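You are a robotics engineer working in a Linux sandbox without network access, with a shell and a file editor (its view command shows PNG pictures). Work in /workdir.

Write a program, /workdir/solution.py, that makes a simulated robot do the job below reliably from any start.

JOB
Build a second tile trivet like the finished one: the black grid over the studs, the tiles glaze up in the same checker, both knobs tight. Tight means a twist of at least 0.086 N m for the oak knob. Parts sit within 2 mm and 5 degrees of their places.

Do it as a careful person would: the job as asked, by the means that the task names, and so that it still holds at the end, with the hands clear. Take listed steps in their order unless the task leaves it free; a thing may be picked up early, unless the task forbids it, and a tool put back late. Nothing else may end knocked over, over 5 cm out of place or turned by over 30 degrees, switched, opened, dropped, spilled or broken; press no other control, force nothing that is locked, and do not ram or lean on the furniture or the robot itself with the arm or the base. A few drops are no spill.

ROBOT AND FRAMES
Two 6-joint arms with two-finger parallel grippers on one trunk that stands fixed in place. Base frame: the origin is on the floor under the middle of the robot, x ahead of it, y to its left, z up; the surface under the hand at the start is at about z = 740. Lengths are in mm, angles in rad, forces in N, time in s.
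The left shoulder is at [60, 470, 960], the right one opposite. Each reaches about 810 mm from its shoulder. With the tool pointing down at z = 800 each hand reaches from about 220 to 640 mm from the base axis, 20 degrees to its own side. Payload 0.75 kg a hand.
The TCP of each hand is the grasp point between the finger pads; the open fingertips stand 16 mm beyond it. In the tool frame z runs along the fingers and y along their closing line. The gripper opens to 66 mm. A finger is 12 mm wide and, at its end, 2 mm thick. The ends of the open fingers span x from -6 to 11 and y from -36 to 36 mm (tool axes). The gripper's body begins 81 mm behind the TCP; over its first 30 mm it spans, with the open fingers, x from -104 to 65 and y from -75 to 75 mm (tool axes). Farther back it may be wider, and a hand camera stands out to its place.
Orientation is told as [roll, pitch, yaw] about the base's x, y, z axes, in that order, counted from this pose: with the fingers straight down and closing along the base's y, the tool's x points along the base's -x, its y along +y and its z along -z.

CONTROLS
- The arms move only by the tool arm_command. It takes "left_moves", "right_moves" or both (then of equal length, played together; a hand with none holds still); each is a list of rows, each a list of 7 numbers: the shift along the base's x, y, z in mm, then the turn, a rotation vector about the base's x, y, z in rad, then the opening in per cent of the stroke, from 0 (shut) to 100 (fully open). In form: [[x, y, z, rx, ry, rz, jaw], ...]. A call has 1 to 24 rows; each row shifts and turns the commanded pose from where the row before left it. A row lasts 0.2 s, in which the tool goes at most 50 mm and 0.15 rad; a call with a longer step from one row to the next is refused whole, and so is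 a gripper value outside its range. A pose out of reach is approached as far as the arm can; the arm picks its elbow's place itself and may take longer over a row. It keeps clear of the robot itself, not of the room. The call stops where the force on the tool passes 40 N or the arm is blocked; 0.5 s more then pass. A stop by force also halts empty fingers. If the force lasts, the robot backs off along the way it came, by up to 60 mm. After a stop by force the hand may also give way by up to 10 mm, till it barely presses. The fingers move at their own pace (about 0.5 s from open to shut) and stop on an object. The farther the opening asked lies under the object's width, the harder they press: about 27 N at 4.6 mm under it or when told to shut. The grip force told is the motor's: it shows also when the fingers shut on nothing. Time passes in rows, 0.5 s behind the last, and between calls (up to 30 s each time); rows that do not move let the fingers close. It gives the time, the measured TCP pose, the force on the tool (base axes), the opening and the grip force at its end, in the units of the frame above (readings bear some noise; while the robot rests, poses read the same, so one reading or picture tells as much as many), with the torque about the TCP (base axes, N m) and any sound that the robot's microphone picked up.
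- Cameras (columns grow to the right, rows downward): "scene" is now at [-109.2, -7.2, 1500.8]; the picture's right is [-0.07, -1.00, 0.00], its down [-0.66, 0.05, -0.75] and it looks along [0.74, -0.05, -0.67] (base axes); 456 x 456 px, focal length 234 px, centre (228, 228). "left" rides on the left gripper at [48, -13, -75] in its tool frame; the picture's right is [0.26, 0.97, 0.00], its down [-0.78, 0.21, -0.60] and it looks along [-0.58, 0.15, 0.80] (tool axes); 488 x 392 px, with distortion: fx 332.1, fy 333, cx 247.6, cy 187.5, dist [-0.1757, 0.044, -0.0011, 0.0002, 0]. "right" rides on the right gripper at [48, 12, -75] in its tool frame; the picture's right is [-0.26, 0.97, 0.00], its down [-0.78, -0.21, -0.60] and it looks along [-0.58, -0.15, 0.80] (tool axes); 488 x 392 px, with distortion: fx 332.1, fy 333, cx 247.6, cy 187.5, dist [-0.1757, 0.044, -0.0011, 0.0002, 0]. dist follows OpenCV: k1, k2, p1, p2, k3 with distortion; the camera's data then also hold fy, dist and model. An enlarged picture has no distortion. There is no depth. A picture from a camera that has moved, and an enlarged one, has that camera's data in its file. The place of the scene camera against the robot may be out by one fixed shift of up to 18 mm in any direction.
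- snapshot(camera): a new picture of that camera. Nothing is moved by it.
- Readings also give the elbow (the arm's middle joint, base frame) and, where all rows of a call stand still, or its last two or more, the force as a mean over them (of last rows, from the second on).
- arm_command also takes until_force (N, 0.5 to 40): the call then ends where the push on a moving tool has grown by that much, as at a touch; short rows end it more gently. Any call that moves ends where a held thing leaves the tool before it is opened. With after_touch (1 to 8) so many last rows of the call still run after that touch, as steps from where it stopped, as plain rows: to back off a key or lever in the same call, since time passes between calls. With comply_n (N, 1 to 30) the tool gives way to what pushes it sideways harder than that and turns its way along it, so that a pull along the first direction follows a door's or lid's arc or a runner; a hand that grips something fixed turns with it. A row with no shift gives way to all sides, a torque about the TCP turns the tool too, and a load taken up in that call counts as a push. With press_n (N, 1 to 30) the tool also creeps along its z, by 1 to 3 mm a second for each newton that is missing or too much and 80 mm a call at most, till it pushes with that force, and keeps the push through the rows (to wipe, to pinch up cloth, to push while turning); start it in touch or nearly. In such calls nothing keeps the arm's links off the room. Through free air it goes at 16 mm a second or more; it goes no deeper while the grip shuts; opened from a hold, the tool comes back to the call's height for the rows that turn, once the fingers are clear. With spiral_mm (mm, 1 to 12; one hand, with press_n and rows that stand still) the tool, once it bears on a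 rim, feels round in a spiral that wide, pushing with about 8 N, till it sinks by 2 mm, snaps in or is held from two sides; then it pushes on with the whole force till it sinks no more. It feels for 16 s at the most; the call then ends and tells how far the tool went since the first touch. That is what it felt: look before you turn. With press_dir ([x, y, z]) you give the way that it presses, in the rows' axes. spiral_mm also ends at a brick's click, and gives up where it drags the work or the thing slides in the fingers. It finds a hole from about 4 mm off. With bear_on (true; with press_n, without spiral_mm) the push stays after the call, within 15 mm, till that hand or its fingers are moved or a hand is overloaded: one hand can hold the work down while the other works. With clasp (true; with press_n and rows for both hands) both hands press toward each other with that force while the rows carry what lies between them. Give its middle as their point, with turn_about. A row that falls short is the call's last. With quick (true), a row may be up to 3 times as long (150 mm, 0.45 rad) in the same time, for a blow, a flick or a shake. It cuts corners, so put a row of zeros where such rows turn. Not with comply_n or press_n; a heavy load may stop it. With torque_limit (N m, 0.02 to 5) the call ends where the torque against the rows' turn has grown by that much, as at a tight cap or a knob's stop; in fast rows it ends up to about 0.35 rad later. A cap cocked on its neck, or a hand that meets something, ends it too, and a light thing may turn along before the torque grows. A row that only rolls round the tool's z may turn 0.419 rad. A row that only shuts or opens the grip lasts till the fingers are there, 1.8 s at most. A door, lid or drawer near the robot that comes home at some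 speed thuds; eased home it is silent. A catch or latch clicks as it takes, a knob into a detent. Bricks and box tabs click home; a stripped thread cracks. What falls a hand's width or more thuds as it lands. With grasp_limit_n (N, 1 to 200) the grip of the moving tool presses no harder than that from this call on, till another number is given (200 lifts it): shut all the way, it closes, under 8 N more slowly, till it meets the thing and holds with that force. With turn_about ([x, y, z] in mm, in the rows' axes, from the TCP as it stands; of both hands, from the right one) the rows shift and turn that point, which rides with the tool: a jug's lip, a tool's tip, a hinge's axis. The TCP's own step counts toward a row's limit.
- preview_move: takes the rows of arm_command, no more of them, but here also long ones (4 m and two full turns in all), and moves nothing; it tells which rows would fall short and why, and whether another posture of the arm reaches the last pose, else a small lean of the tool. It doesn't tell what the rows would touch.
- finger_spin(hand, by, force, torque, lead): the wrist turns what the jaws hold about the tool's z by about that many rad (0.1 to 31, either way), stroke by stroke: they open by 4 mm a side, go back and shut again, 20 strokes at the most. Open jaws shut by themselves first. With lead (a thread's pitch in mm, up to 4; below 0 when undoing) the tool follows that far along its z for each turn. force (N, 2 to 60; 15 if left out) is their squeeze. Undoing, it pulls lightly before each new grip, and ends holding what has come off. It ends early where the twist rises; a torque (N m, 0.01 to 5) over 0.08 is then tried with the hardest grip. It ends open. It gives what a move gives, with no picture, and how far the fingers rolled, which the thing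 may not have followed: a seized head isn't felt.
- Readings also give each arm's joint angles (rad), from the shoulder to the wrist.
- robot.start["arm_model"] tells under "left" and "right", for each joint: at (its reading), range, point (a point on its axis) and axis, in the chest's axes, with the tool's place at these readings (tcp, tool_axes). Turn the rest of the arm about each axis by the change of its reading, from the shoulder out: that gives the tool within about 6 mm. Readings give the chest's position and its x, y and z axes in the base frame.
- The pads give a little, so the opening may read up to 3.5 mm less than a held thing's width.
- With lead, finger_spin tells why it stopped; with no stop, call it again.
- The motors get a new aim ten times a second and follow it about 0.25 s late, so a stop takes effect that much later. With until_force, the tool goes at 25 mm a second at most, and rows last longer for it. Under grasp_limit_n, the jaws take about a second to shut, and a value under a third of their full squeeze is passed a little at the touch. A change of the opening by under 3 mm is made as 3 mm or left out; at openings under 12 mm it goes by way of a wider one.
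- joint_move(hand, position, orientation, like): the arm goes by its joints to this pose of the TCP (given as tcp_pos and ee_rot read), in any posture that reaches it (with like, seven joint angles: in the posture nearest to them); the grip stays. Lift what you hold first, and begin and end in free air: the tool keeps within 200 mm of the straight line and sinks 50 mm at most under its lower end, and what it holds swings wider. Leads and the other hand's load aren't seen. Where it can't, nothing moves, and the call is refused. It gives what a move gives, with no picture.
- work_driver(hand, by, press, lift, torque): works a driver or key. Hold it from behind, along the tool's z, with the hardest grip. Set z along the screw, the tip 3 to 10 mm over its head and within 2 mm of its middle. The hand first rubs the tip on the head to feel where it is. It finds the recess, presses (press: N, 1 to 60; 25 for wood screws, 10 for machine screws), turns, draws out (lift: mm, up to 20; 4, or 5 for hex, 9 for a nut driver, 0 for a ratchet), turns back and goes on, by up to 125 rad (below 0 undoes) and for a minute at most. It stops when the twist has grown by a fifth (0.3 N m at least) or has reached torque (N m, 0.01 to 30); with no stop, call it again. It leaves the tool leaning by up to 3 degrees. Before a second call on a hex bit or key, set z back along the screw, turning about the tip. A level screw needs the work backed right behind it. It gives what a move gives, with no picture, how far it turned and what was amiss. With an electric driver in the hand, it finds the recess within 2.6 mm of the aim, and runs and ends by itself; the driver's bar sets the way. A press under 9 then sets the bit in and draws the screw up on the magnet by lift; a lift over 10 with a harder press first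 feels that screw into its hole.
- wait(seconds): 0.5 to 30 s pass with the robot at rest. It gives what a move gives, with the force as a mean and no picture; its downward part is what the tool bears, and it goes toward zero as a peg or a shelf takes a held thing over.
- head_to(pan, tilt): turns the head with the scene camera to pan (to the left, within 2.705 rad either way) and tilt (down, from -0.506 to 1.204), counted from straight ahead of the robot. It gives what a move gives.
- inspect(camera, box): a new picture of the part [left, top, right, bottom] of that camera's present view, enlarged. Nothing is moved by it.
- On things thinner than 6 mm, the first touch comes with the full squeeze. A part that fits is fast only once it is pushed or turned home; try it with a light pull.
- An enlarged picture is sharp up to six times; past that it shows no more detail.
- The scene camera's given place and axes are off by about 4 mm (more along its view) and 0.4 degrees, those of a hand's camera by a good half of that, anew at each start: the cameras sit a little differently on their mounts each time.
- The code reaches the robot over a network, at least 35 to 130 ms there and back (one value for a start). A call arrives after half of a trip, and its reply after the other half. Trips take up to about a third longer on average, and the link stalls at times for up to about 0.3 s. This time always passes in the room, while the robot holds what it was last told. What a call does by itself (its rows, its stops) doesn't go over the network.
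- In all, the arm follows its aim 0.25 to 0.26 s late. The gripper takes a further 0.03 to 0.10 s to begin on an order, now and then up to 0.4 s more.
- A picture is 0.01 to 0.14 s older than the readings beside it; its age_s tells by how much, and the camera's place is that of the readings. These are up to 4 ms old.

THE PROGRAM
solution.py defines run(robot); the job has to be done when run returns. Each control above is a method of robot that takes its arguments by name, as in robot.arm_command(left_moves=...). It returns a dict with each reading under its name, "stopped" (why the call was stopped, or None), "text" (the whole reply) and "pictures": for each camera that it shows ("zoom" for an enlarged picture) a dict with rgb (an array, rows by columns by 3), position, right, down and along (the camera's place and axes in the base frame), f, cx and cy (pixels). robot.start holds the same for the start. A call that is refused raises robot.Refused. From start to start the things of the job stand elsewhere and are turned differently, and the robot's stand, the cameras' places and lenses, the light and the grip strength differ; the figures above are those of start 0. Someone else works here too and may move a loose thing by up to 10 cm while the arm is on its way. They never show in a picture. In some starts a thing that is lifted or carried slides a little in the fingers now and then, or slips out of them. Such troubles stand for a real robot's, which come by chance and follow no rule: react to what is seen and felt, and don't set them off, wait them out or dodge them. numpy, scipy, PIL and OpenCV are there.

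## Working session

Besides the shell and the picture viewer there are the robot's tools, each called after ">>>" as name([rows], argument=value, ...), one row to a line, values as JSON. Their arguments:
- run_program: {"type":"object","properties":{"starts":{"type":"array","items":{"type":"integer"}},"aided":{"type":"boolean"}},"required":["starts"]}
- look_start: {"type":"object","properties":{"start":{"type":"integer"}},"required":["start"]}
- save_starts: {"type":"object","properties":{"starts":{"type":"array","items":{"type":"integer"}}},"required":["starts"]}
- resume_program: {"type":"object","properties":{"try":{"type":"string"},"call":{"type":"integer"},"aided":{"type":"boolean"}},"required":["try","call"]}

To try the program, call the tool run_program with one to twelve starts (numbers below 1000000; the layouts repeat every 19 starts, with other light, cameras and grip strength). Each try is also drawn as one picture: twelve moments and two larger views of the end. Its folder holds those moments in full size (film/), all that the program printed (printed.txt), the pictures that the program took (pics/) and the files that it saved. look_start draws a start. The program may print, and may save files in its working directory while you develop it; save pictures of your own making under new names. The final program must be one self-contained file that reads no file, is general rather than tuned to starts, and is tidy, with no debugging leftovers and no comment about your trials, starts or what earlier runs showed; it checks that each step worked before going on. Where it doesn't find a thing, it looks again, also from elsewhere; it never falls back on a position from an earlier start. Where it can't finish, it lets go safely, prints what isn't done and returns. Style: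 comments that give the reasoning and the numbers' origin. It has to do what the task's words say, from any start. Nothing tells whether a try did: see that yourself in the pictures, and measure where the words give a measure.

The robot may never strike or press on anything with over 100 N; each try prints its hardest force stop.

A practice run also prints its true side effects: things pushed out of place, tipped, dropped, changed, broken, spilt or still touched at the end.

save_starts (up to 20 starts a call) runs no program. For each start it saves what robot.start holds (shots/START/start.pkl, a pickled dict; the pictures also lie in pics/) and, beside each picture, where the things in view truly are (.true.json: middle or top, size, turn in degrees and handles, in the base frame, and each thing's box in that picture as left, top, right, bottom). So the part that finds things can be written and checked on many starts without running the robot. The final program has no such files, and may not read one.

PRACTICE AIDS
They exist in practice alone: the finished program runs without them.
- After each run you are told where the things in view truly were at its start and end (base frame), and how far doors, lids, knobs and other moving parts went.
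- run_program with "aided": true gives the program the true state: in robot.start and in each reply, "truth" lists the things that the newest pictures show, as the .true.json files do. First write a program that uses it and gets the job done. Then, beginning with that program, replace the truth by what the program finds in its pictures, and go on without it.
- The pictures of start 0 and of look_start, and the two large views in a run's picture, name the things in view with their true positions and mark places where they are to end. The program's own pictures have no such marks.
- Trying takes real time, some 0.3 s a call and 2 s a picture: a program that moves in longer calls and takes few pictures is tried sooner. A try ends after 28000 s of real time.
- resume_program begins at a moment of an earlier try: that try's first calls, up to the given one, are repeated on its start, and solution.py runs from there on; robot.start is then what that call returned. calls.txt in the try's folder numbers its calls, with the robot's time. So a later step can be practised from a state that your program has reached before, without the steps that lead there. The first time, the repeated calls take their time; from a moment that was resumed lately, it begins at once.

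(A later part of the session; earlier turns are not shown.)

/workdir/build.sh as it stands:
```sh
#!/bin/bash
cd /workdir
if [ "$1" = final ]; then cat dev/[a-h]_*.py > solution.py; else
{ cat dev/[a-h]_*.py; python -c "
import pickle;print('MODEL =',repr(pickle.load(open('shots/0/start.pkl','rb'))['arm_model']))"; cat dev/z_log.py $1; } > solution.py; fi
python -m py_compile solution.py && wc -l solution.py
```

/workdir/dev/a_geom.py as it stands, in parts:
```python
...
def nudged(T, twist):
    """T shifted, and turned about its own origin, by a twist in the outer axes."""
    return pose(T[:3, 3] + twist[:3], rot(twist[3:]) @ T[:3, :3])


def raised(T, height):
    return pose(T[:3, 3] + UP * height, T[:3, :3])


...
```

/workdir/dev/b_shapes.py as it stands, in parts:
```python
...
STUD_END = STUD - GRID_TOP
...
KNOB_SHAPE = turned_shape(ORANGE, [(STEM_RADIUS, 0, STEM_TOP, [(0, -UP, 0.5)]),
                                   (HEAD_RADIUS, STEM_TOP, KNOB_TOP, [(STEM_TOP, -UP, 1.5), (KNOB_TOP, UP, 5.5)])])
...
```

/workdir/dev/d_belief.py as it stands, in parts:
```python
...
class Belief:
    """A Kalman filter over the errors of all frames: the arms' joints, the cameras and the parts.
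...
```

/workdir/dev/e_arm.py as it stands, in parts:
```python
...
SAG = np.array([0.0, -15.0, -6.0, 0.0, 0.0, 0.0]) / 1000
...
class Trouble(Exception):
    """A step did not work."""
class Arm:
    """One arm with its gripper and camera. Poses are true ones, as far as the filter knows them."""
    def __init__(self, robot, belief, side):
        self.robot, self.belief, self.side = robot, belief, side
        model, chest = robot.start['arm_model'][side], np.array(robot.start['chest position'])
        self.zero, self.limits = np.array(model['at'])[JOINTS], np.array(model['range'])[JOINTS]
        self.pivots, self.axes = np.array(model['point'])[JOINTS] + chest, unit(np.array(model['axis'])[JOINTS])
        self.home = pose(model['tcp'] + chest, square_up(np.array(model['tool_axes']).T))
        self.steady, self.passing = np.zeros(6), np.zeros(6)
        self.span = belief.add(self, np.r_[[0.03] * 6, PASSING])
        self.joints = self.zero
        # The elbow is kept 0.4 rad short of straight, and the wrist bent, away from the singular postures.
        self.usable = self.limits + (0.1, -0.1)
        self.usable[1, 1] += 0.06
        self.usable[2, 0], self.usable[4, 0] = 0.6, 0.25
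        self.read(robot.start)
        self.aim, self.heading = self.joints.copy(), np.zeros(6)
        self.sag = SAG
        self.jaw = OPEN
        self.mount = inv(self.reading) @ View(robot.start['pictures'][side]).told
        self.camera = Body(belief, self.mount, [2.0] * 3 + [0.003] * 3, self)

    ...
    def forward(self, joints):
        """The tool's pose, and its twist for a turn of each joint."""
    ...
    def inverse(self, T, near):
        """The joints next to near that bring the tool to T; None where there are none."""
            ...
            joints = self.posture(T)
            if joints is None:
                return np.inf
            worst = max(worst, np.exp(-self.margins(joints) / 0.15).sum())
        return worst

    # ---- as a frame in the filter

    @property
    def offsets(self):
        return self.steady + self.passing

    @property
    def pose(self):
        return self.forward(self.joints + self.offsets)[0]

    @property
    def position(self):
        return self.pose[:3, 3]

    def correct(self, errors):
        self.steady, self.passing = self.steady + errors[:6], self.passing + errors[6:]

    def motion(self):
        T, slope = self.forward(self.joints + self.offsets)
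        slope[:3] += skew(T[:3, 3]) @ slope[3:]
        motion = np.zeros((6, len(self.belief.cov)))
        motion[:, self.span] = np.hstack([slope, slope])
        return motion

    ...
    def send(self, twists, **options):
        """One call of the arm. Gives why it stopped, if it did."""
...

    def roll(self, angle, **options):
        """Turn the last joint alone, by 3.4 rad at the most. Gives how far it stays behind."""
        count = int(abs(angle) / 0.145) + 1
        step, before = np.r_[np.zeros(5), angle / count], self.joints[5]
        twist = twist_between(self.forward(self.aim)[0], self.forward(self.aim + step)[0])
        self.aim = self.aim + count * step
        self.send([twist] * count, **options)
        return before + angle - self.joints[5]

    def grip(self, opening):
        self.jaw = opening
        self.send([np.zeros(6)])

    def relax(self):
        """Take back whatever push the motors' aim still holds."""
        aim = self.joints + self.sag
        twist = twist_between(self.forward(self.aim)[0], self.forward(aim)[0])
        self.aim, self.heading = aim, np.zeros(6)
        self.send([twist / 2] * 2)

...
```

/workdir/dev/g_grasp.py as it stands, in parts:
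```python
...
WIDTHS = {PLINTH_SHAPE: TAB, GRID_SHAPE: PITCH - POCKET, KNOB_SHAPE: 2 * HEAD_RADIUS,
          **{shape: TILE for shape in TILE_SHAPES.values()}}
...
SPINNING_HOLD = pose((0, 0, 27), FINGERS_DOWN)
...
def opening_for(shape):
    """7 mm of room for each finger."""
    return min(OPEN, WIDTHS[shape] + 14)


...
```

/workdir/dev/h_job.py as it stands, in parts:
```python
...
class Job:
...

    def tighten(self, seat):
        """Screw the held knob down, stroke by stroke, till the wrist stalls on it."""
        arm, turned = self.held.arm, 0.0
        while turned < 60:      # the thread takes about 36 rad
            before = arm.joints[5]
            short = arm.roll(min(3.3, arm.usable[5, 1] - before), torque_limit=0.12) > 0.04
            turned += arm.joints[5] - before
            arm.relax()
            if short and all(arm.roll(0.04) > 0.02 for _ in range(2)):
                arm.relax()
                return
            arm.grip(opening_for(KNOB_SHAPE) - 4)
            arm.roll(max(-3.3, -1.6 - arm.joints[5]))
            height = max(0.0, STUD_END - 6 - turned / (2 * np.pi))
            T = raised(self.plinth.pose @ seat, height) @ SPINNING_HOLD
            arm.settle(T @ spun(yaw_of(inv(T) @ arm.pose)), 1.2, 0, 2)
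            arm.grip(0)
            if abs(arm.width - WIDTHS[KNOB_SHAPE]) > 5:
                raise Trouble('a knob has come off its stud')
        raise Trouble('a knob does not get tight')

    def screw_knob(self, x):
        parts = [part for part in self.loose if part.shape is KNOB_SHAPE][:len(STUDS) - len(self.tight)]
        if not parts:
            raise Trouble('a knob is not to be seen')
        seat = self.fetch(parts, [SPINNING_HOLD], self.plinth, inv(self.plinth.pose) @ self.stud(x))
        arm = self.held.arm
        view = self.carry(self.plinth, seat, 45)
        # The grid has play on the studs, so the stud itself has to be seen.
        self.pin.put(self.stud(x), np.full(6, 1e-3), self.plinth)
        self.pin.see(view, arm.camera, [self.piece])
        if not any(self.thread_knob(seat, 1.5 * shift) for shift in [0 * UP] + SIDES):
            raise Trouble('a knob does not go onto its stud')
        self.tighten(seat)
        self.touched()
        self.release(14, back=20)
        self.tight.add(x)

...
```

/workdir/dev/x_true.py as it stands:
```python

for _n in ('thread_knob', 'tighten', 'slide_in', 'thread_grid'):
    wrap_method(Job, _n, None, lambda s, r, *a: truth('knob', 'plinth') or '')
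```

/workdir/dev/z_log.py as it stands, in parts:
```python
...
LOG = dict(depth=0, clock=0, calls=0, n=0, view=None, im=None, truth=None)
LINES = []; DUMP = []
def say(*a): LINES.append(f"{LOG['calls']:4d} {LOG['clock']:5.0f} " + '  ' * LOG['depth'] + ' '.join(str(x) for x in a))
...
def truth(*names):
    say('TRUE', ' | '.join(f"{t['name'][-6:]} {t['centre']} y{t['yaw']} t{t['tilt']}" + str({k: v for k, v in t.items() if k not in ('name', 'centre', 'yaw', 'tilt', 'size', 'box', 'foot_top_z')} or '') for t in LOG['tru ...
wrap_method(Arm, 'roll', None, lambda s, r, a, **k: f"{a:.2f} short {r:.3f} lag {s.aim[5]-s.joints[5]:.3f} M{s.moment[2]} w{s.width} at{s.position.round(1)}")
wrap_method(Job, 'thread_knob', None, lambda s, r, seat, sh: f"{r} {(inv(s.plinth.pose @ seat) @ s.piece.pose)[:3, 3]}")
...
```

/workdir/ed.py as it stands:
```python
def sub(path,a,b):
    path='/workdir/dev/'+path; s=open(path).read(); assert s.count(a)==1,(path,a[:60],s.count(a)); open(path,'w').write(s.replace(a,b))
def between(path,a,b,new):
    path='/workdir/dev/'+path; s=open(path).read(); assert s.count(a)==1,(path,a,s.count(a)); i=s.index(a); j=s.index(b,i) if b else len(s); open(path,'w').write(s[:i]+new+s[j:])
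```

>>> resume_program(try="015_start5", call=285, aided=true)

```text
start 5: the program ran to its end; ended at 1023 s after 350 calls; force stops 0; side effects: none; picture: runs/018_start5/film.png
truly, at the start (base frame, mm): bare oak plinth middle [428.0, 23.0, 758.0], turned 162.0 degrees; black tile grid middle [418.0, -280.0, 764.0], turned -90.0 degrees; green tile middle [341.0, 372.0, 756.0], turned -30.0 degrees; cream tile middle [337.0, 222.0, 755.0], turned -130.0 degrees; green tile middle [372.0, 292.0, 756.0], turned -83.0 degrees; cream tile middle [451.0, 224.0, 756.0], turned -82.0 degrees; green tile middle [440.0, 371.0, 756.0], turned -87.0 degrees; cream tile middle [445.0, 298.0, 756.0], turned -89.0 degrees; green tile middle [519.0, 303.0, 756.0], turned -86.0 degrees; cream tile middle [569.0, 240.0, 753.0], turned -84.0 degrees; green tile middle [514.0, 377.0, 756.0], turned -84.0 degrees; oak knob middle [296.0, -363.0, 756.0], turned -77.0 degrees; oak knob middle [495.0, -450.0, 756.0], turned 55.0 degrees; grid board middle [418.0, -280.0, 750.0], turned -90.0 degrees; tile board middle [445.0, 298.0, 744.0], turned -86.0 degrees
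truly, at the end (base frame, mm): bare oak plinth middle [341.0, 8.0, 758.0], turned 94.0 degrees; black tile grid middle [341.0, 8.0, 762.0], turned 94.0 degrees; green tile middle [401.0, -44.0, 766.0], turned 4.0 degrees; cream tile middle [398.0, 12.0, 766.0], turned 4.0 degrees; green tile middle [342.0, 8.0, 766.0], turned -86.0 degrees; cream tile middle [337.0, 64.0, 766.0], turned -86.0 degrees; green tile middle [393.0, 68.0, 766.0], turned 94.0 degrees; cream tile middle [285.0, 4.0, 766.0], turned -176.0 degrees; green tile middle [289.0, -52.0, 766.0], turned 4.0 degrees; cream tile middle [346.0, -48.0, 766.0], turned -176.0 degrees; green tile middle [281.0, 60.0, 766.0], turned 94.0 degrees; oak knob middle [408.0, 123.0, 755.0], turned -27.0 degrees; oak knob middle [349.0, -99.0, 781.0], turned 31.0 degrees; grid board middle [418.0, -280.0, 750.0], turned -90.0 degrees; tile board middle [445.0, 298.0, 744.0], turned -86.0 degrees
Starting over from a new look: a knob has come off its stud
Starting over from a new look: a part is out of reach
Starting over from a new look: a part is out of reach
Starting over from a new look: a part is out of reach
Starting over from a new look: a part is out of reach
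Starting over from a new look: a part is out of reach
 347   986 cpu 59
```

```bash
cd /workdir; grep -v 'grip:\|travel\|: $' runs/018_start5/log.txt | cut -c1-170 | head -150
```

```text
   2   509 take_stock 
  12   513   see grid 0.90 d8.3/1.4 [339.    9.5 760. ] yaw93.4 tilt0.0
  12   513 take_stock: edge 246.0 on True filled 9 loose k[ 493 -449  738]0.95 k[ 294 -363  737]0.89
  12   513 screw_knob -107.0
  14   524   see grid 0.67 d7.3/3.4 [343.1   9.  760. ] yaw93.5 tilt0.1
  16   528   see grid 0.70 d6.3/0.9 [341.3  10.  760. ] yaw93.4 tilt0.1
  18   533   stance knob 0.95 off[3.  3.3 0.7] [ 495.7 -446.2  738.9] yaw0.0 tilt0.1
  20   535   see knob 0.92 d1.8/0.1 [ 496.  -445.7  739.1] yaw-0.1 tilt0.1
  20   535   grab right knob tilt0 q[0.03 0.55 1.72 0.03 0.89 0.06]
  21   537     settle: True miss[-0.1 -0.6  1.8] [-0. -0. -0.] F[-9.  0.  4.]
  25   545   see knob 0.84 d1.1/0.5 held [ 0.7  0.1 27.7] yaw180.0 tilt179.5
  25   545   see grid 0.83 d2.4/0.2 [341.7  10.4 760. ] yaw93.3 tilt0.1
  25   545   see stud 1.00 d1.7/0.4 [346.2 -96.3 765.8] yaw92.9 tilt0.1
  25   545   thread_knob [[  -0.     
  27   547     see knob 0.83 d0.2/0.1 held [ 0.6  0.1 27.9] yaw180.0 tilt179.6
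  27   547     see grid 0.85 d1.4/0.3 [341.1  10.8 760.1] yaw93.2 tilt0.1
  31   551     settle: True miss[ 0.1 -0.5 -0.3] [-0.3  0.1 -0.1] F[-1. -0. -6.]
  32   553     push: miss[ 0.3 -0.4  3.5] [-0.1 -0.1  0.1] F[3. 2. 7.]
  33   553     see knob 0.78 d0.4/0.1 held [ 0.5  0.2 28.2] yaw180.0 tilt179.7
  33   553     see grid 1.00 d0.5/0.1 [340.7  10.5 760.1] yaw93.1 tilt0.1
  33   553   thread_knob: True [ 1.51 -0.23  3.26]
  33   553   TRUE plinth [342.0, 9.0, 758.0] y93.0 t0 | k knob [296.0, -363.0, 756.0] y-77.0 t0 | k knob [348.0, -98.0, 787.0] y59.0 t0
  33   553   tighten [[  -0.     
  34   558     roll: 2.08 short 0.015 lag 0.006 M0.07 w28.2 at[345.5 -96.2 797.2]
  37   565     roll: -3.30 short 0.009 lag 0.004 M0.02 w39.2 at[343.9 -96.8 795. ]
  39   567     settle: True miss[0.9 0.4 0.3] [ 0.5 -0.   0.1] F[ 1. -0. -6.]
  41   573     roll: 3.30 short -0.011 lag 0.003 M0.12 w28.2 at[347.2 -95.3 803.8]
  44   580     roll: -3.30 short 0.006 lag 0.005 M0.01 w39.2 at[346.2 -94.7 804.4]
  46   582     settle: False miss[0.8 1.8 2.5] [ 0.4 -0.  -0.2] F[-6. -8.  2.]
  48   589     roll: 3.30 short -0.009 lag 0.004 M0.06 w28.2 at[346.1 -97.2 799.2]
  51   596     roll: -3.30 short 0.004 lag 0.001 M-0.02 w39.2 at[345.8 -96.2 798.6]
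  53   598     settle: True miss[-0.8 -0.3 -1.7] [-0.2  0.3 -0. ] F[ 8. 10. -5.]
  55   605     roll: 3.30 short -0.004 lag 0.006 M0.02 w28.2 at[342.7 -96.4 798.2]
  58   613     roll: -3.30 short 0.009 lag 0.008 M-0.04 w39.2 at[341.6 -95.7 798.2]
  59   614     settle: True miss[-0.4 -0.5  0.4] [-0.  -0.2  0.1] F[3. 4. 2.]
  61   621     roll: 3.30 short -0.001 lag 0.000 M-0.01 w28.2 at[343.1 -98.6 795.8]
  64   628     roll: -3.30 short 0.003 lag 0.004 M0.01 w39.2 at[342.5 -97.2 795.8]
  65   629     settle: True miss[-0.4 -0.1  0.5] [ 0.  -0.  -0.3] F[ 9. 11. -5.]
  67   636     roll: 3.30 short -0.002 lag 0.001 M0.07 w28.2 at[343.9 -98.5 798.5]
  70   643     roll: -3.30 short 0.006 lag 0.001 M0.03 w39.2 at[343.9 -96.9 798.6]
  72   645     settle: False miss[-1.  -1.2 -1.2] [-0.3  0.3 -0. ] F[-4. -4.  2.]
  74   651     roll: 3.30 short -0.006 lag -0.003 M-0.01 w28.2 at[343.9 -98.2 793.6]
  77   659     roll: -3.30 short 0.007 lag 0.002 M0.03 w39.2 at[344.2 -96.2 793. ]
  77   659     settle: True miss[-1.  -0.4 -1.5] [-0.9  0.4  0. ] F[ 3.  4. -2.]
  79   665     roll: 3.30 short 0.005 lag 0.009 M0.1 w28.2 at[343.3 -98.6 794.9]
  82   672     roll: -3.30 short 0.007 lag 0.002 M0.03 w39.2 at[344.  -96.1 796.5]
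  84   674     settle: True miss[ 0.3  0.7 -0.5] [ 0.1 -0.   0.1] F[ 7.  9. -6.]
  86   680     roll: 3.30 short -0.011 lag -0.000 M0.05 w28.2 at[343.9 -99.7 796.5]
  89   689     roll: -3.30 short 0.006 lag 0.003 M0.04 w39.2 at[343.  -98.8 796.2]
  91   691     settle: False miss[0.8 2.2 2.8] [ 0.9 -0.1  0.4] F[0. 0. 3.]
  93   698     roll: 3.30 short -0.021 lag -0.005 M0.07 w28.2 at[ 344.8 -100.2  795.3]
  96   707     roll: -3.30 short 0.011 lag 0.009 M0.01 w39.2 at[ 341.8 -100.3  792.2]
  98   709     settle: False miss[-2.5 -1.7 -3.4] [-0.4  0.3  0.2] F[ 4.  6. -6.]
 100   715     roll: 3.30 short -0.016 lag -0.001 M0.05 w27.0 at[341.2 -95.6 794.1]
 103   722     roll: -3.30 short 0.015 lag 0.005 M0.08 w40.0 at[339.7 -95.8 793.1]
 104   723     settle: True miss[-0.5 -0.4 -0.2] [-0.2  0.   0.1] F[ 3.  5. -0.]
 106   730     >> arm_command stopped in row 23 (right hand): the torque grew by the amount asked; the commanded pose is now the measured one
 106   730     roll: 3.30 short 0.009 lag 0.005 M0.06 w28.2 at[ 343.2 -100.8  792.9]
 109   737     roll: -3.30 short -0.006 lag -0.001 M-0.06 w39.2 at[ 343.4 -101.   792.5]
 110   738     settle: True miss[-0.6 -0.8 -0.3] [-0.5 -0.1  0.2] F[-2. -2.  1.]
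 112   740     >> arm_command stopped in row 3 (right hand): the torque grew by the amount asked; the commanded pose is now the measured one
 112   740     roll: 3.30 short 3.236 lag 0.002 M-0.12 w28.2 at[345.  -96.4 792.3]
 114   742     roll: 0.04 short 0.036 lag 0.047 M0.17 w28.2 at[345.  -96.4 792.3]
 115   743     roll: 0.04 short 0.016 lag 0.063 M0.3 w28.2 at[345.1 -96.4 792.3]
 117   747     roll: -1.27 short -0.014 lag 0.018 M0.07 w39.2 at[345.8 -96.3 791.9]
 117   747     settle: True miss[ 0.9 -0.3 -0.9] [-0.2 -0.5  0. ] F[-1. -1. -2.]
 119   749     >> arm_command stopped in row 3 (right hand): the torque grew by the amount asked; the commanded pose is now the measured one
 119   749     roll: 3.30 short 3.239 lag 0.002 M-0.11 w28.2 at[345.3 -96.8 791.7]
 121   750     roll: 0.04 short 0.039 lag 0.045 M0.14 w28.2 at[345.3 -96.8 791.7]
 122   751     roll: 0.04 short 0.006 lag 0.051 M0.27 w28.2 at[345.3 -96.8 791.7]
 124   753     roll: -0.13 short -0.006 lag 0.015 M-0.09 w39.2 at[345.6 -96.4 791.5]
 124   753     settle: True miss[ 0.7 -0.4 -1.2] [-0.3 -0.6  0. ] F[4. 6. 0.]
 126   755     >> arm_command stopped in row 3 (right hand): the torque grew by the amount asked; the commanded pose is now the measured one
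 126   755     roll: 3.30 short 3.232 lag 0.002 M-0.2 w28.2 at[344.  -96.6 791.6]
 128   757     roll: 0.04 short 0.039 lag 0.046 M0.13 w28.2 at[344.1 -96.5 791.6]
 129   758     roll: 0.04 short 0.008 lag 0.054 M0.29 w28.2 at[344.  -96.5 791.6]
 131   759     roll: -0.12 short -0.015 lag 0.015 M-0.04 w39.2 at[344.9 -97.1 791.7]
 131   759     settle: True miss[ 0.  -1.2 -1. ] [-0.5 -0.6  0. ] F[0. 0. 0.]
 133   761     >> arm_command stopped in row 3 (right hand): the torque grew by the amount asked; the commanded pose is now the measured one
 133   761     roll: 3.30 short 3.177 lag 0.002 M-0.11 w28.2 at[345.1 -97.4 791.8]
 135   763     roll: 0.04 short 0.038 lag 0.045 M0.13 w28.2 at[345.1 -97.4 791.7]
 136   764     roll: 0.04 short 0.012 lag 0.057 M0.32 w28.2 at[345.2 -97.5 791.8]
 138   766     roll: -0.18 short -0.010 lag 0.019 M-0.04 w39.2 at[345.4 -97.6 791.8]
 139   767     settle: True miss[0.2 0.5 0.1] [-0.2 -0.2  1.5] F[-3. -3.  0.]
 141   769     >> arm_command stopped in row 3 (right hand): the torque grew by the amount asked; the commanded pose is now the measured one
 141   769     roll: 3.30 short 3.222 lag 0.015 M-0.24 w28.2 at[345.6 -96.2 792.8]
 143   771     roll: 0.04 short 0.038 lag 0.061 M0.13 w28.2 at[345.6 -96.2 792.8]
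 144   772     roll: 0.04 short 0.026 lag 0.087 M0.42 w28.2 at[345.6 -96.2 792.8]
 145   772   TRUE plinth [342.0, 8.0, 758.0] y93.0 t0 | k knob [296.0, -363.0, 756.0] y-77.0 t0 | k knob [348.0, -99.0, 781.0] y30.0 t0
 145   772   release at [346.3 -96.5 764.5] yaw141.6 tilt0.5
 147   776 screw_knob 107.0
 150   788   stance knob 1.00 off[4.1 0.6 2.4] [ 298.  -362.3  739.9] yaw0.0 tilt0.1
 152   793   see knob 0.92 d1.4/1.3 [ 297.5 -361.5  740.2] yaw61.3 tilt0.1
 152   793   grab right knob tilt-10 q[ 0.48  0.24  2.31 -0.1   0.77 -0.44]
 153   794     settle: True miss[-0.3  0.7  2.1] [-0.   0.3 -0.1] F[2. 2. 4.]
 159   809   see knob 0.91 d0.3/0.3 held [ 5.5 -0.1 28.6] yaw-180.0 tilt170.4
 159   809   see grid 0.92 d3.8/0.7 [340.5   9.4 760.1] yaw93.1 tilt0.1
 159   809   set_down [[  0.55   0
 161   811     settle: True miss[-0.8  0.7  0.5] [ 0.4 -0.1  0.1] F[ -7. -10.   2.]
 162   813     push: miss[0.4 1.6 1.4] [ 0.2 -0.1  0.2] F[ -7. -11.   5.]
 162   813     release at [284.9   7.9 773. ] yaw-56.6 tilt0.2
 168   824   see grid 0.92 d18.7/4.0 [341.2   8.9 760.1] yaw93.2 tilt0.2
 170   827   see grid 0.84 d2.5/0.5 [342.    8.2 760.1] yaw93.1 tilt0.1
 173   834   stance knob 0.72 off[ 0.9 -1.9  2.6] [286.5   6.  774.5] yaw-0.0 tilt0.0
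 175   836   see knob 0.60 d0.7/0.4 [286.5   5.9 774.6] yaw-0.4 tilt0.0
 175   836   grab left knob tilt-0 q[1.1  0.73 1.25 0.01 1.21 1.17]
 177   838     settle: True miss[1.2 0.4 0.2] [-0.  -0.2  0.1] F[-5. 10.  3.]
 182   848   see knob 0.69 d0.3/0.0 held [ 1.1 -0.1 27.3] yaw-180.0 tilt180.0
 182   848   see grid 0.89 d1.1/0.1 [342.3   8.  760.1] yaw93.0 tilt0.1
 182   848   see stud 0.92 d0.4/0.1 [336.6 115.2 765.8] yaw92.6 tilt0.1
 182   848   thread_knob [[ -1.   -0.
 184   849     see knob 0.65 d0.4/0.2 held [ 1.   0.  27.7] yaw-180.0 tilt179.8
 184   849     see grid 0.80 d0.2/0.0 [342.3   8.  760.1] yaw93.0 tilt0.1
 190   856     settle: False miss[ 0.7 -0.3 -0.3] [-0.1 -0.1  0. ] F[-4.  5.  2.]
 191   858     push: miss[-0.  -0.1  5.7] [-0.3 -0.1  0. ] F[-1.  2. 16.]
 192   858     see knob 0.71 d0.3/0.3 held [ 0.7  0.1 28. ] yaw-180.0 tilt179.4
 192   858     see grid 0.80 d1.0/0.2 [342.7   6.8 760.1] yaw93.3 tilt0.1
 192   858   thread_knob: True [-0.71 -0.12  5.5 ]
 192   858   TRUE plinth [342.0, 8.0, 758.0] y93.0 t0 | k knob [336.0, 115.0, 787.0] y78.0 t0 | k knob [348.0, -99.0, 781.0] y30.0 t0
 192   858   tighten [[ -1.   -0.
 193   859     >> arm_command stopped in row 3 (left hand): the torque grew by the amount asked; the commanded pose is now the measured one
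 193   859     roll: 3.30 short 3.154 lag -0.003 M-0.06 w28.2 at[336.6 113.3 797.7]
 195   861     roll: 0.04 short 0.009 lag 0.006 M0.0 w28.2 at[336.6 113.4 797.8]
 197   864     roll: -1.21 short -0.004 lag -0.006 M0.08 w39.2 at[336.7 112.8 797.8]
 198   865     settle: True miss[0.  0.7 0. ] [-0.1  0.2 -0.1] F[-7. 10.  2.]
 200   868     >> arm_command stopped in row 4 (left hand): the torque grew by the amount asked; the commanded pose is now the measured one
 200   868     roll: 3.30 short 3.140 lag 0.001 M-0.07 w28.2 at[336.7 114.7 797.6]
 202   870     roll: 0.04 short 0.010 lag 0.012 M0.02 w28.2 at[336.8 114.6 797.7]
 204   871     roll: -0.20 short -0.005 lag 0.007 M0.0 w39.2 at[337.2 115.  797.7]
 204   871     settle: True miss[ 0.5  1.1 -0.4] [ 0.2  0.3 -0. ] F[ 3. -3. -0.]
 206   874     >> arm_command stopped in row 4 (left hand): the torque grew by the amount asked; the commanded pose is now the measured one
 206   874     roll: 3.30 short 3.004 lag 0.001 M-0.04 w28.2 at[336.5 114.8 797.6]
 208   876     roll: 0.04 short 0.017 lag 0.018 M-0.12 w28.2 at[336.5 114.8 797.6]
 210   878     roll: -0.34 short -0.008 lag -0.003 M0.02 w39.2 at[336.9 114.6 797.5]
 210   878     settle: True miss[ 0.2  0.7 -0.5] [ 0.2  0.1 -0. ] F[-0.  0. -1.]
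 212   880     >> arm_command stopped in row 4 (left hand): the torque grew by the amount asked; the commanded pose is now the measured one
 212   880     roll: 3.30 short 3.138 lag 0.001 M-0.04 w28.2 at[336.6 114.7 797.5]
 214   882     roll: 0.04 short 0.008 lag 0.011 M0.01 w28.2 at[336.7 114.7 797.5]
 216   883     roll: -0.19 short -0.009 lag 0.003 M-0.01 w39.2 at[336.4 114.6 797.5]
 216   883     settle: True miss[-0.3  0.7 -0.5] [ 0.1  0.1 -0. ] F[-2.  2.  0.]
 218   886     >> arm_command stopped in row 4 (left hand): the torque grew by the amount asked; the commanded pose is now the measured one
 218   886     roll: 3.30 short 2.935 lag 0.001 M-0.05 w28.2 at[336.9 115.  797.5]
 220   888     roll: 0.04 short -0.000 lag 0.001 M0.05 w28.2 at[336.9 115.  797.5]
 222   890     roll: -0.41 short -0.010 lag -0.008 M0.03 w39.2 at[336.8 115.1 797.5]
 222   890     settle: True miss[ 0.2  1.2 -0.4] [ 0.3  0.  -0. ] F[-3.  4.  0.]
 224   892     >> arm_command stopped in row 3 (left hand): the torque grew by the amount asked; the commanded pose is now the measured one
 224   892     roll: 3.30 short 3.217 lag 0.001 M-0.06 w28.2 at[337.1 115.  797.3]
 226   894     roll: 0.04 short 0.002 lag 0.003 M0.01 w28.2 at[337.2 115.  797.3]
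 228   895     roll: -0.13 short -0.007 lag -0.008 M0.03 w39.2 at[337.5 114.8 797.3]
 229   896     settle: True miss[ 0.9  0.7 -1.1] [ 0.2 -0.2 -0. ] F[ 7. -7. -2.]
```

```bash
cd /workdir; sed -n '/ 229   896/,/TROUBLE/p' runs/018_start5/log.txt | grep -v '>>' | cut -c1-130 | tail -16; grep -A3 'take_stock:' runs/018_start5/log.txt | tail -4 | cut -c1-150; R=runs/018_start5; ls $R/d0*.jpg | xargs -n1 basename | tr '\n' ' '
```

```text
 284   951     grip: 40 -> 40.0
 285   952     roll: -0.22 short -0.011 lag -0.000 M-0.01 w40.0 at[333.6 112.3 796.7]
 287   954     settle: False miss[ 0.8  1.  -1.9] [ 0.2 -0.  -0.2] F[ 8. -9. -4.]
 288   955     grip: 0 -> 27.2
 289   956     roll: 3.30 short 3.169 lag 0.004 M-0.06 w26.8 at[334.6 115.7 794.6]
 291   958     roll: 0.04 short 0.003 lag 0.008 M-0.09 w26.8 at[335.  115.3 794.6]
 292   959     grip: 40 -> 39.8
 293   960     roll: -0.16 short -0.008 lag -0.000 M-0.03 w39.8 at[335.5 115.3 794.6]
 295   962     settle: False miss[-0.7  0.8 -1.9] [0.2 0.1 0. ] F[ 1. -0. -6.]
 296   962     grip: 0 -> 27.0
 297   971     roll: 3.30 short 0.033 lag 0.034 M-0.11 w27.0 at[341.4 111.7 800.5]
 299   973     grip: 40 -> 40.0
 300   978     roll: -3.25 short -0.032 lag -0.003 M0.08 w40.0 at[342.7 110.9 802.7]
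 302   980     settle: False miss[-0.7  1.3 -0.3] [ 0.2 -0.   0. ] F[ 2. -2.  2.]
 303   981     grip: 0 -> 0.0
 303   981     TROUBLE a knob has come off its stud
 347   986 take_stock: edge 252.0 on True filled 9 loose k[414 138 762]0.75
 347   986 screw_knob 107.0
 347   986   TROUBLE a part is out of reach
 347   986 cpu 59
d0012.jpg d0014.jpg d0016.jpg d0018.jpg d0020.jpg d0025.jpg d0027.jpg d0033.jpg d0150.jpg d0152.jpg d0159.jpg d0168.jpg d0170.jpg d0173.jpg d0175.jpg d0182.jpg d0184.jpg d0192.jpg d0315.jpg d0323.jpg d0331.jpg d0339.jpg d0347.jpg 
```

```bash
cd /workdir; grep -n "858.* s\|859.* s" runs/018_start5/calls.txt | head; cat > dev/x_knob.py <<'E'

def _run(robot):
    B = Belief(); arm = Arm(robot, B, 'left'); arm.jaw = 0; arm.aim = arm.joints + SAG
    say('start', arm.joints, arm.force, arm.moment, arm.position)
    def peek(): robot.snapshot(camera='left'); truth('knob', 'plinth')
    for k in range(3): arm.roll(0.3)
    arm.roll(2.0); peek()
    arm.send([np.r_[0, 0, 2.5, 0, 0, 0]] * 2)
    arm.grip(40); arm.roll(-1.6, torque_limit=0.12); arm.roll(-1.6); arm.roll(1.0, torque_limit=0.12);  arm.roll(-1.0); arm.grip(0)
    for k in range(13):
        arm.roll(3.3); peek(); arm.grip(40); arm.roll(-1.6 - arm.joints[5] if k > 20 else -3.3); arm.grip(0)
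E
./build.sh dev/x_knob.py
```

```text
480:480 858.0 s snapshot
481:481 859.3 s arm_command
1750 solution.py
```

>>> resume_program(try="018_start5", call=480, aided=true)

```text
start 5: the program ran to its end; ended at 1042 s after 80 calls; force stops 0; side effects: trivet knob0 is still touched; picture: runs/019_start5/film.png
truly, at the start (base frame, mm): bare oak plinth middle [428.0, 23.0, 758.0], turned 162.0 degrees; black tile grid middle [418.0, -280.0, 764.0], turned -90.0 degrees; green tile middle [341.0, 372.0, 756.0], turned -30.0 degrees; cream tile middle [337.0, 222.0, 755.0], turned -130.0 degrees; green tile middle [372.0, 292.0, 756.0], turned -83.0 degrees; cream tile middle [451.0, 224.0, 756.0], turned -82.0 degrees; green tile middle [440.0, 371.0, 756.0], turned -87.0 degrees; cream tile middle [445.0, 298.0, 756.0], turned -89.0 degrees; green tile middle [519.0, 303.0, 756.0], turned -86.0 degrees; cream tile middle [569.0, 240.0, 753.0], turned -84.0 degrees; green tile middle [514.0, 377.0, 756.0], turned -84.0 degrees; oak knob middle [296.0, -363.0, 756.0], turned -77.0 degrees; oak knob middle [495.0, -450.0, 756.0], turned 55.0 degrees; grid board middle [418.0, -280.0, 750.0], turned -90.0 degrees; tile board middle [445.0, 298.0, 744.0], turned -86.0 degrees
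truly, at the end (base frame, mm): bare oak plinth middle [342.0, 9.0, 758.0], turned 95.0 degrees; black tile grid middle [342.0, 9.0, 762.0], turned 95.0 degrees; green tile middle [403.0, -42.0, 766.0], turned 5.0 degrees; cream tile middle [399.0, 14.0, 766.0], turned 5.0 degrees; green tile middle [343.0, 9.0, 766.0], turned -85.0 degrees; cream tile middle [338.0, 65.0, 766.0], turned -85.0 degrees; green tile middle [393.0, 70.0, 766.0], turned 94.0 degrees; cream tile middle [287.0, 5.0, 766.0], turned -175.0 degrees; green tile middle [292.0, -51.0, 766.0], turned 5.0 degrees; cream tile middle [347.0, -47.0, 766.0], turned -175.0 degrees; green tile middle [282.0, 61.0, 766.0], turned 95.0 degrees; oak knob middle [332.0, 116.0, 788.0], turned 74.0 degrees; oak knob middle [351.0, -97.0, 781.0], turned 37.0 degrees; tile board middle [445.0, 298.0, 744.0], turned -86.0 degrees; grid board middle [418.0, -280.0, 750.0], turned -90.0 degrees; finished tile trivet middle [737.0, 32.0, 769.0], turned -70.0 degrees
  77  1042 cpu 1
```

```bash
cd /workdir; grep -v 'travel\|: $' runs/019_start5/log.txt | sed 's/| k knob \[348.*//' | cut -c1-170 | head -90
```

```text
   0     0 start [ 0.89  0.58  1.63  0.03  0.97 -0.59] [-0.6  2.1 14.4] [ 0.2   0.11 -0.07] [338.2 120.4 797.3]
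   1   861 roll: 0.30 short 0.042 lag 0.042 M-0.39 w28.0 at[338.1 119.7 795.8]
   2   863 roll: 0.30 short -0.009 lag 0.032 M-0.2 w27.5 at[338.5 119.  794.3]
   3   864 roll: 0.30 short 0.012 lag 0.045 M-0.37 w26.5 at[337.8 120.  792.4]
   4   867 roll: 2.00 short -0.027 lag 0.018 M0.07 w25.8 at[336.9 117.4 789.4]
   5   867 TRUE plinth [343.0, 8.0, 758.0] y94.0 t0 | k knob [335.0, 115.0, 788.0] y150.0 t1 | k knob [350.0, -98.0, 781.0] y36.0 t0
   7   869 grip: 40 -> 39.8
   8   872 roll: -1.60 short -0.003 lag 0.012 M0.01 w39.8 at[332.5 123.7 790.2]
   9   875 roll: -1.60 short -0.026 lag -0.014 M0.08 w39.8 at[334.1 123.5 793. ]
  10   878 roll: 1.00 short 0.034 lag 0.020 M-0.05 w39.8 at[333.7 120.4 793.8]
  11   880 roll: -1.00 short -0.031 lag -0.011 M0.02 w39.8 at[335.5 121.6 793.5]
  12   881 grip: 0 -> 26.8
  13   886 roll: 3.30 short 0.030 lag 0.022 M-0.05 w26.8 at[337.6 119.7 793.5]
  14   886 TRUE plinth [342.0, 9.0, 758.0] y95.0 t0 | k knob [335.0, 116.0, 788.0] y-18.0 t5 | k knob [351.0, -98.0, 781.0] y36.0 t0
  15   887 grip: 40 -> 39.8
  16   892 roll: -3.30 short -0.025 lag -0.012 M0.04 w39.8 at[334.9 122.3 794.9]
  17   893 grip: 0 -> 27.5
  18   898 roll: 3.30 short 0.028 lag 0.020 M0.02 w27.5 at[337.9 119.9 794.7]
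  19   898 TRUE plinth [342.0, 9.0, 758.0] y95.0 t0 | k knob [335.0, 116.0, 788.0] y171.0 t7 | k knob [351.0, -98.0, 781.0] y36.0 t0
  20   900 grip: 40 -> 40.5
  21   905 roll: -3.30 short -0.025 lag -0.013 M-0.02 w40.5 at[334.9 122.8 794.8]
  22   906 grip: 0 -> 27.5
  23   911 roll: 3.30 short 0.029 lag 0.021 M0.0 w27.2 at[338.  119.7 794.5]
  24   911 TRUE plinth [342.0, 9.0, 758.0] y95.0 t0 | k knob [335.0, 116.0, 789.0] y-9.0 t7 | k knob [351.0, -98.0, 781.0] y36.0 t0
  25   912 grip: 40 -> 40.2
  26   917 roll: -3.30 short -0.027 lag -0.011 M0.03 w40.2 at[335.3 122.7 795.2]
  27   918 grip: 0 -> 27.0
  28   923 roll: 3.30 short 0.015 lag 0.013 M0.03 w26.8 at[336.2 118.6 793.6]
  29   923 TRUE plinth [342.0, 9.0, 758.0] y95.0 t0 | k knob [334.0, 116.0, 788.0] y-179.0 t4 | k knob [351.0, -98.0, 781.0] y36.0 t0
  30   924 grip: 40 -> 39.8
  31   930 roll: -3.30 short -0.025 lag -0.014 M0.05 w39.8 at[335.6 122.2 794.5]
  32   930 grip: 0 -> 27.0
  33   936 roll: 3.30 short 0.026 lag 0.020 M-0.07 w27.0 at[335.2 118.9 793.2]
  34   936 TRUE plinth [342.0, 9.0, 758.0] y95.0 t0 | k knob [333.0, 115.0, 788.0] y8.0 t0 | k knob [351.0, -98.0, 781.0] y37.0 t0
  35   937 grip: 40 -> 40.0
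  36   942 roll: -3.30 short -0.025 lag -0.012 M0.02 w40.0 at[335.2 121.6 794.5]
  37   943 grip: 0 -> 27.0
  38   948 roll: 3.30 short 0.023 lag 0.013 M-0.03 w27.0 at[335.1 119.6 793.5]
  39   948 TRUE plinth [342.0, 9.0, 758.0] y95.0 t0 | k knob [333.0, 115.0, 788.0] y-163.0 t1 | k knob [351.0, -98.0, 781.0] y37.0 t0
  40   949 grip: 40 -> 40.0
  41   954 roll: -3.30 short -0.020 lag -0.011 M0.09 w40.0 at[336.  121.9 794.8]
  42   955 grip: 0 -> 27.0
  43   961 roll: 3.30 short 0.021 lag 0.012 M0.05 w26.8 at[335.1 118.7 793. ]
  44   961 TRUE plinth [342.0, 9.0, 758.0] y95.0 t0 | k knob [333.0, 115.0, 788.0] y25.0 t0 | k knob [351.0, -98.0, 781.0] y37.0 t0
  45   962 grip: 40 -> 39.8
  46   967 roll: -3.30 short -0.013 lag -0.006 M0.03 w39.8 at[335.1 122.6 794.4]
  47   968 grip: 0 -> 27.2
  48   973 roll: 3.30 short 0.019 lag 0.016 M-0.03 w27.0 at[334.9 119.1 793.2]
  49   973 TRUE plinth [342.0, 9.0, 758.0] y95.0 t0 | k knob [332.0, 115.0, 788.0] y-147.0 t0 | k knob [351.0, -98.0, 781.0] y37.0 t0
  50   974 grip: 40 -> 40.0
  51   979 roll: -3.30 short -0.021 lag -0.011 M0.1 w40.0 at[335.  122.2 794. ]
  52   980 grip: 0 -> 27.0
  53   985 roll: 3.30 short 0.028 lag 0.019 M-0.05 w27.0 at[334.8 118.6 793.4]
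  54   985 TRUE plinth [342.0, 9.0, 758.0] y95.0 t0 | k knob [332.0, 115.0, 788.0] y40.0 t1 | k knob [351.0, -98.0, 781.0] y37.0 t0
  55   986 grip: 40 -> 40.0
  56   992 roll: -3.30 short -0.025 lag -0.011 M0.06 w40.0 at[334.6 122.2 794.2]
  57   993 grip: 0 -> 26.8
  58   998 roll: 3.30 short 0.021 lag 0.014 M-0.03 w26.8 at[336.1 119.6 793.4]
  59   998 TRUE plinth [342.0, 9.0, 758.0] y95.0 t0 | k knob [333.0, 116.0, 788.0] y-132.0 t4 | k knob [351.0, -97.0, 781.0] y37.0 t0
  60   999 grip: 40 -> 39.8
  61  1004 roll: -3.30 short -0.027 lag -0.014 M0.0 w39.8 at[335.  122.2 793.8]
  62  1005 grip: 0 -> 27.0
  63  1010 roll: 3.30 short 0.020 lag 0.011 M0.02 w27.0 at[335.2 119.1 793.4]
  64  1010 TRUE plinth [342.0, 9.0, 758.0] y95.0 t0 | k knob [333.0, 115.0, 788.0] y57.0 t1 | k knob [351.0, -97.0, 781.0] y37.0 t0
  65  1011 grip: 40 -> 40.0
  66  1016 roll: -3.30 short -0.021 lag -0.011 M0.06 w40.0 at[335.2 122.4 794.4]
  67  1018 grip: 0 -> 27.0
  68  1023 roll: 3.30 short 0.023 lag 0.015 M0.03 w27.0 at[335.2 118.9 793. ]
  69  1023 TRUE plinth [342.0, 9.0, 758.0] y95.0 t0 | k knob [333.0, 115.0, 787.0] y-116.0 t0 | k knob [351.0, -97.0, 781.0] y37.0 t0
  70  1024 grip: 40 -> 40.0
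  71  1029 roll: -3.30 short -0.020 lag -0.013 M0.06 w40.0 at[334.6 122.5 793.9]
  72  1030 grip: 0 -> 26.5
  73  1035 roll: 3.30 short 0.032 lag 0.021 M-0.08 w26.5 at[336.4 119.7 793.5]
  74  1035 TRUE plinth [342.0, 9.0, 758.0] y95.0 t0 | k knob [334.0, 116.0, 788.0] y75.0 t6 | k knob [351.0, -97.0, 781.0] y37.0 t0
  75  1036 grip: 40 -> 39.5
  76  1041 roll: -3.30 short -0.024 lag -0.009 M0.03 w39.5 at[335.3 122.4 795.2]
  77  1042 grip: 0 -> 27.8
  77  1042 cpu 1
```

```bash
cd /workdir; cat > dev/x_knob.py <<'E'

def _run(robot):
    B = Belief(); arm = Arm(robot, B, 'left'); arm.jaw = 0; arm.aim = arm.joints + SAG
    say('start', arm.joints, arm.force, arm.moment, arm.position)
    def peek():
        robot.snapshot(camera='left'); t = [t for t in LOG['truth'] if 'knob' in t['name'] and t['centre'][1] > 50][0]
        LINES[-1] += f" F{arm.force.round(0)} TRUE {t['centre']} y{t['yaw']} t{t['tilt']} {t['foot_top_z']}"
    peek()
    arm.send([np.r_[0, 0, 2.5, 0, 0, 0]] * 2); say('up', arm.position); peek()
    for k in range(6): arm.roll(0.5); peek()
    arm.grip(40); arm.roll(-3.0); arm.grip(0); peek()
    for press in (2, 2, 4, 4, 8):
        for k in range(2): arm.roll(1.6, press_n=press); peek()
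        arm.grip(40); arm.roll(-3.2); arm.grip(0)
E
./build.sh dev/x_knob.py
```

```text
1753 solution.py
```

>>> resume_program(try="018_start5", call=480, aided=true)

```text
start 5: the program ran to its end; ended at 871 s after 18 calls; force stops 0; side effects: trivet knob0 is still touched; picture: runs/020_start5/film.png
truly, at the start (base frame, mm): bare oak plinth middle [428.0, 23.0, 758.0], turned 162.0 degrees; black tile grid middle [418.0, -280.0, 764.0], turned -90.0 degrees; green tile middle [341.0, 372.0, 756.0], turned -30.0 degrees; cream tile middle [337.0, 222.0, 755.0], turned -130.0 degrees; green tile middle [372.0, 292.0, 756.0], turned -83.0 degrees; cream tile middle [451.0, 224.0, 756.0], turned -82.0 degrees; green tile middle [440.0, 371.0, 756.0], turned -87.0 degrees; cream tile middle [445.0, 298.0, 756.0], turned -89.0 degrees; green tile middle [519.0, 303.0, 756.0], turned -86.0 degrees; cream tile middle [569.0, 240.0, 753.0], turned -84.0 degrees; green tile middle [514.0, 377.0, 756.0], turned -84.0 degrees; oak knob middle [296.0, -363.0, 756.0], turned -77.0 degrees; oak knob middle [495.0, -450.0, 756.0], turned 55.0 degrees; grid board middle [418.0, -280.0, 750.0], turned -90.0 degrees; tile board middle [445.0, 298.0, 744.0], turned -86.0 degrees
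truly, at the end (base frame, mm): bare oak plinth middle [344.0, 18.0, 758.0], turned 92.0 degrees; black tile grid middle [344.0, 18.0, 762.0], turned 92.0 degrees; green tile middle [402.0, -36.0, 766.0], turned 2.0 degrees; cream tile middle [400.0, 20.0, 766.0], turned 2.0 degrees; green tile middle [344.0, 18.0, 766.0], turned -87.0 degrees; cream tile middle [342.0, 74.0, 766.0], turned -88.0 degrees; green tile middle [398.0, 76.0, 766.0], turned 92.0 degrees; cream tile middle [288.0, 15.0, 766.0], turned -177.0 degrees; green tile middle [291.0, -41.0, 766.0], turned 2.0 degrees; cream tile middle [347.0, -38.0, 766.0], turned -178.0 degrees; green tile middle [286.0, 72.0, 766.0], turned 93.0 degrees; oak knob middle [348.0, -89.0, 781.0], turned 34.0 degrees; tile board middle [445.0, 298.0, 744.0], turned -86.0 degrees; grid board middle [418.0, -280.0, 750.0], turned -90.0 degrees; finished tile trivet middle [737.0, 32.0, 769.0], turned -70.0 degrees
  15   871 EXC 6, in run
    try: _run(Spy(robot))
         ~~~~^^^^^^^^^^^^
  File "solution.py", line 1749, 
  15   871 cpu 0
```

```bash
cd /workdir; grep -v 'travel\|: $\|grip: 40' runs/020_start5/log.txt | cut -c1-170 | head -90
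```

```text
   0     0 start [ 0.89  0.58  1.63  0.03  0.97 -0.59] [-0.6  2.5 14.2] [ 0.21  0.15 -0.08] [338.1 120.5 797.7] F[-1.  2. 14.] TRUE [335.0, 115.0, 787.0] y78.0 t0 [771.0,
   2   861 up [338.  120.5 797.7] F[-1.  1.  6.] TRUE [335.0, 115.0, 787.0] y78.0 t0 [771.0, 804.0]
   4   863 roll: 0.50 short 0.038 lag 0.038 M-0.33 w28.2 at[337.7 120.4 797.6] F[0. 1. 4.] TRUE [335.0, 115.0, 787.0] y81.0 t0 [771.0, 804.0]
   6   864 roll: 0.50 short 0.013 lag 0.050 M-0.41 w28.5 at[337.9 120.1 796.9] F[ 5. -6.  8.] TRUE [335.0, 115.0, 787.0] y81.0 t0 [771.0, 804.0]
   8   866 roll: 0.50 short 0.001 lag 0.052 M-0.36 w28.2 at[337.  120.  795.6] F[ 6. -6.  3.] TRUE [335.0, 115.0, 787.0] y81.0 t0 [771.0, 804.0]
  10   867 roll: 0.50 short -0.005 lag 0.047 M-0.31 w27.0 at[332.2 117.9 794. ] F[ 2. -5.  2.] TRUE [335.0, 115.0, 787.0] y81.0 t0 [771.0, 804.0]
  12   869 >> arm_command stopped in row 4 (left hand): the held thing left the tool; the commanded pose is now the measured one
  12   869 roll: 0.50 short -0.024 lag 0.000 M-0.03 w0.0 at[326.7 111.6 793.5] F[-1.  2. -1.] TRUE [340.0, 125.0, 787.0] y62.0 t0 [771.0, 804.0]
  14   871 roll: 0.50 short 0.016 lag 0.016 M-0.13 w0.0 at[324.2 108.9 793.7]
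  15   871 EXC 6, in run
    try: _run(Spy(robot))
         ~~~~^^^^^^^^^^^^
  File "solution.py", line 1749, in _run
    for k in range(6): arm.roll(0.5); peek()
                                      ~~~~^^
  File "solution.py", line 1745, in peek
    robot.snapshot(camera='left'); t = [t for t in LOG['truth'] if 'knob' in t['name'] and t['centre'][1] > 50][0]
                                       ~~~~~~~~~~~~~~~~~~~~~~~~~~~~~~~~~~~~~~~~~~~~~~~~~~~~~~~~~~~~~~~~~~~~~~~~^^^
IndexError: list index out of range

  15   871 cpu 0
```

```bash
cd /workdir; python - <<'E'
from ed import *
between('e_arm.py',"    def roll(self, angle, **options):","    def grip(self",'''    @property
    def wrist(self):
        """How far the last joint is turned, counted about the tool's z."""
        return self.sense * self.joints[5]

    def roll(self, angle, shift=(0, 0, 0), **options):
        """Turn about the tool's z, by 3.4 rad at the most. Gives how far the wrist stays behind."""
        T, goal, count = self.forward(self.aim)[0], self.wrist + angle, int(abs(angle) / 0.145) + 1
        twist = np.r_[shift, angle * T[:3, 2]]
        self.aim = self.inverse(nudged(T, twist), self.aim + np.r_[np.zeros(5), self.sense * angle])
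        self.send([twist / count] * count, **options)
        return goal - self.wrist

''')
sub('e_arm.py',"        self.steady, self.passing = np.zeros(6), np.zeros(6)\n","        self.sense = np.sign(self.axes[5] @ self.home[:3, 2])       # the two arms mirror each other\n        self.steady, self.passing = np.zeros(6), np.zeros(6)\n")
between('h_job.py',"    def tighten(self, seat):","    def screw_knob",'''    def tighten(self, seat):
        """Screw the held knob down, stroke by stroke, till the wrist stalls on it."""
        arm, turned = self.held.arm, 0.0
        for _ in range(24):      # the thread takes about 35 rad, or 11 strokes
            stroke = min(3.3, 2.8 - arm.wrist)
            short = arm.roll(stroke, torque_limit=0.12)
            # The wrist lags by 0.02 rad at the most when it runs free; each 0.015 rad more is 0.1 N m.
            if short > 0.04 and arm.roll(0.1) > 0.035:
                return
            if not turned:
                arm.relax()
            turned += stroke - short
            arm.grip(opening_for(KNOB_SHAPE) - 3)
            goal = raised(self.plinth.pose @ seat, max(0.0, STUD_END - 6 - turned / (2 * np.pi))) @ SPINNING_HOLD
            for share in (0.5, 1.0):
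                arm.roll(-share * (arm.wrist + 1.6), 0.6 * (goal[:3, 3] - arm.position))
            arm.grip(0)
            if abs(arm.width - WIDTHS[KNOB_SHAPE]) > 5:
                raise Trouble('a knob has come off its stud')
        raise Trouble('a knob does not get tight')

''')
sub('z_log.py',"lambda s, r, a, **k: f\"{a:.2f} short {r:.3f} lag {s.aim[5]-s.joints[5]:.3f}","lambda s, r, a, *_, **k: f\"{a:.2f} short {r:.3f} lag {s.sense*(s.aim[5]-s.joints[5]):.3f}")
E
./build.sh dev/x_true.py
```

```text
1747 solution.py
```

>>> resume_program(try="015_start5", call=285, aided=true)

```text
start 5: the program ran to its end; ended at 994 s after 219 calls; force stops 0; side effects: none; picture: runs/021_start5/film.png
truly, at the start (base frame, mm): bare oak plinth middle [428.0, 23.0, 758.0], turned 162.0 degrees; black tile grid middle [418.0, -280.0, 764.0], turned -90.0 degrees; green tile middle [341.0, 372.0, 756.0], turned -30.0 degrees; cream tile middle [337.0, 222.0, 755.0], turned -130.0 degrees; green tile middle [372.0, 292.0, 756.0], turned -83.0 degrees; cream tile middle [451.0, 224.0, 756.0], turned -82.0 degrees; green tile middle [440.0, 371.0, 756.0], turned -87.0 degrees; cream tile middle [445.0, 298.0, 756.0], turned -89.0 degrees; green tile middle [519.0, 303.0, 756.0], turned -86.0 degrees; cream tile middle [569.0, 240.0, 753.0], turned -84.0 degrees; green tile middle [514.0, 377.0, 756.0], turned -84.0 degrees; oak knob middle [296.0, -363.0, 756.0], turned -77.0 degrees; oak knob middle [495.0, -450.0, 756.0], turned 55.0 degrees; grid board middle [418.0, -280.0, 750.0], turned -90.0 degrees; tile board middle [445.0, 298.0, 744.0], turned -86.0 degrees
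truly, at the end (base frame, mm): bare oak plinth middle [342.0, 9.0, 758.0], turned 93.0 degrees; black tile grid middle [342.0, 10.0, 762.0], turned 93.0 degrees; green tile middle [401.0, -44.0, 766.0], turned 3.0 degrees; cream tile middle [399.0, 12.0, 766.0], turned 3.0 degrees; green tile middle [343.0, 10.0, 766.0], turned -87.0 degrees; cream tile middle [340.0, 66.0, 766.0], turned -87.0 degrees; green tile middle [396.0, 68.0, 766.0], turned 93.0 degrees; cream tile middle [287.0, 7.0, 766.0], turned -178.0 degrees; green tile middle [289.0, -49.0, 766.0], turned 3.0 degrees; cream tile middle [345.0, -46.0, 766.0], turned -177.0 degrees; green tile middle [284.0, 63.0, 766.0], turned 93.0 degrees; oak knob middle [337.0, 116.0, 781.0], turned 90.0 degrees; oak knob middle [347.0, -97.0, 781.0], turned 33.0 degrees; grid board middle [418.0, -280.0, 750.0], turned -90.0 degrees; tile board middle [445.0, 298.0, 744.0], turned -86.0 degrees
 216   994 cpu 21
```

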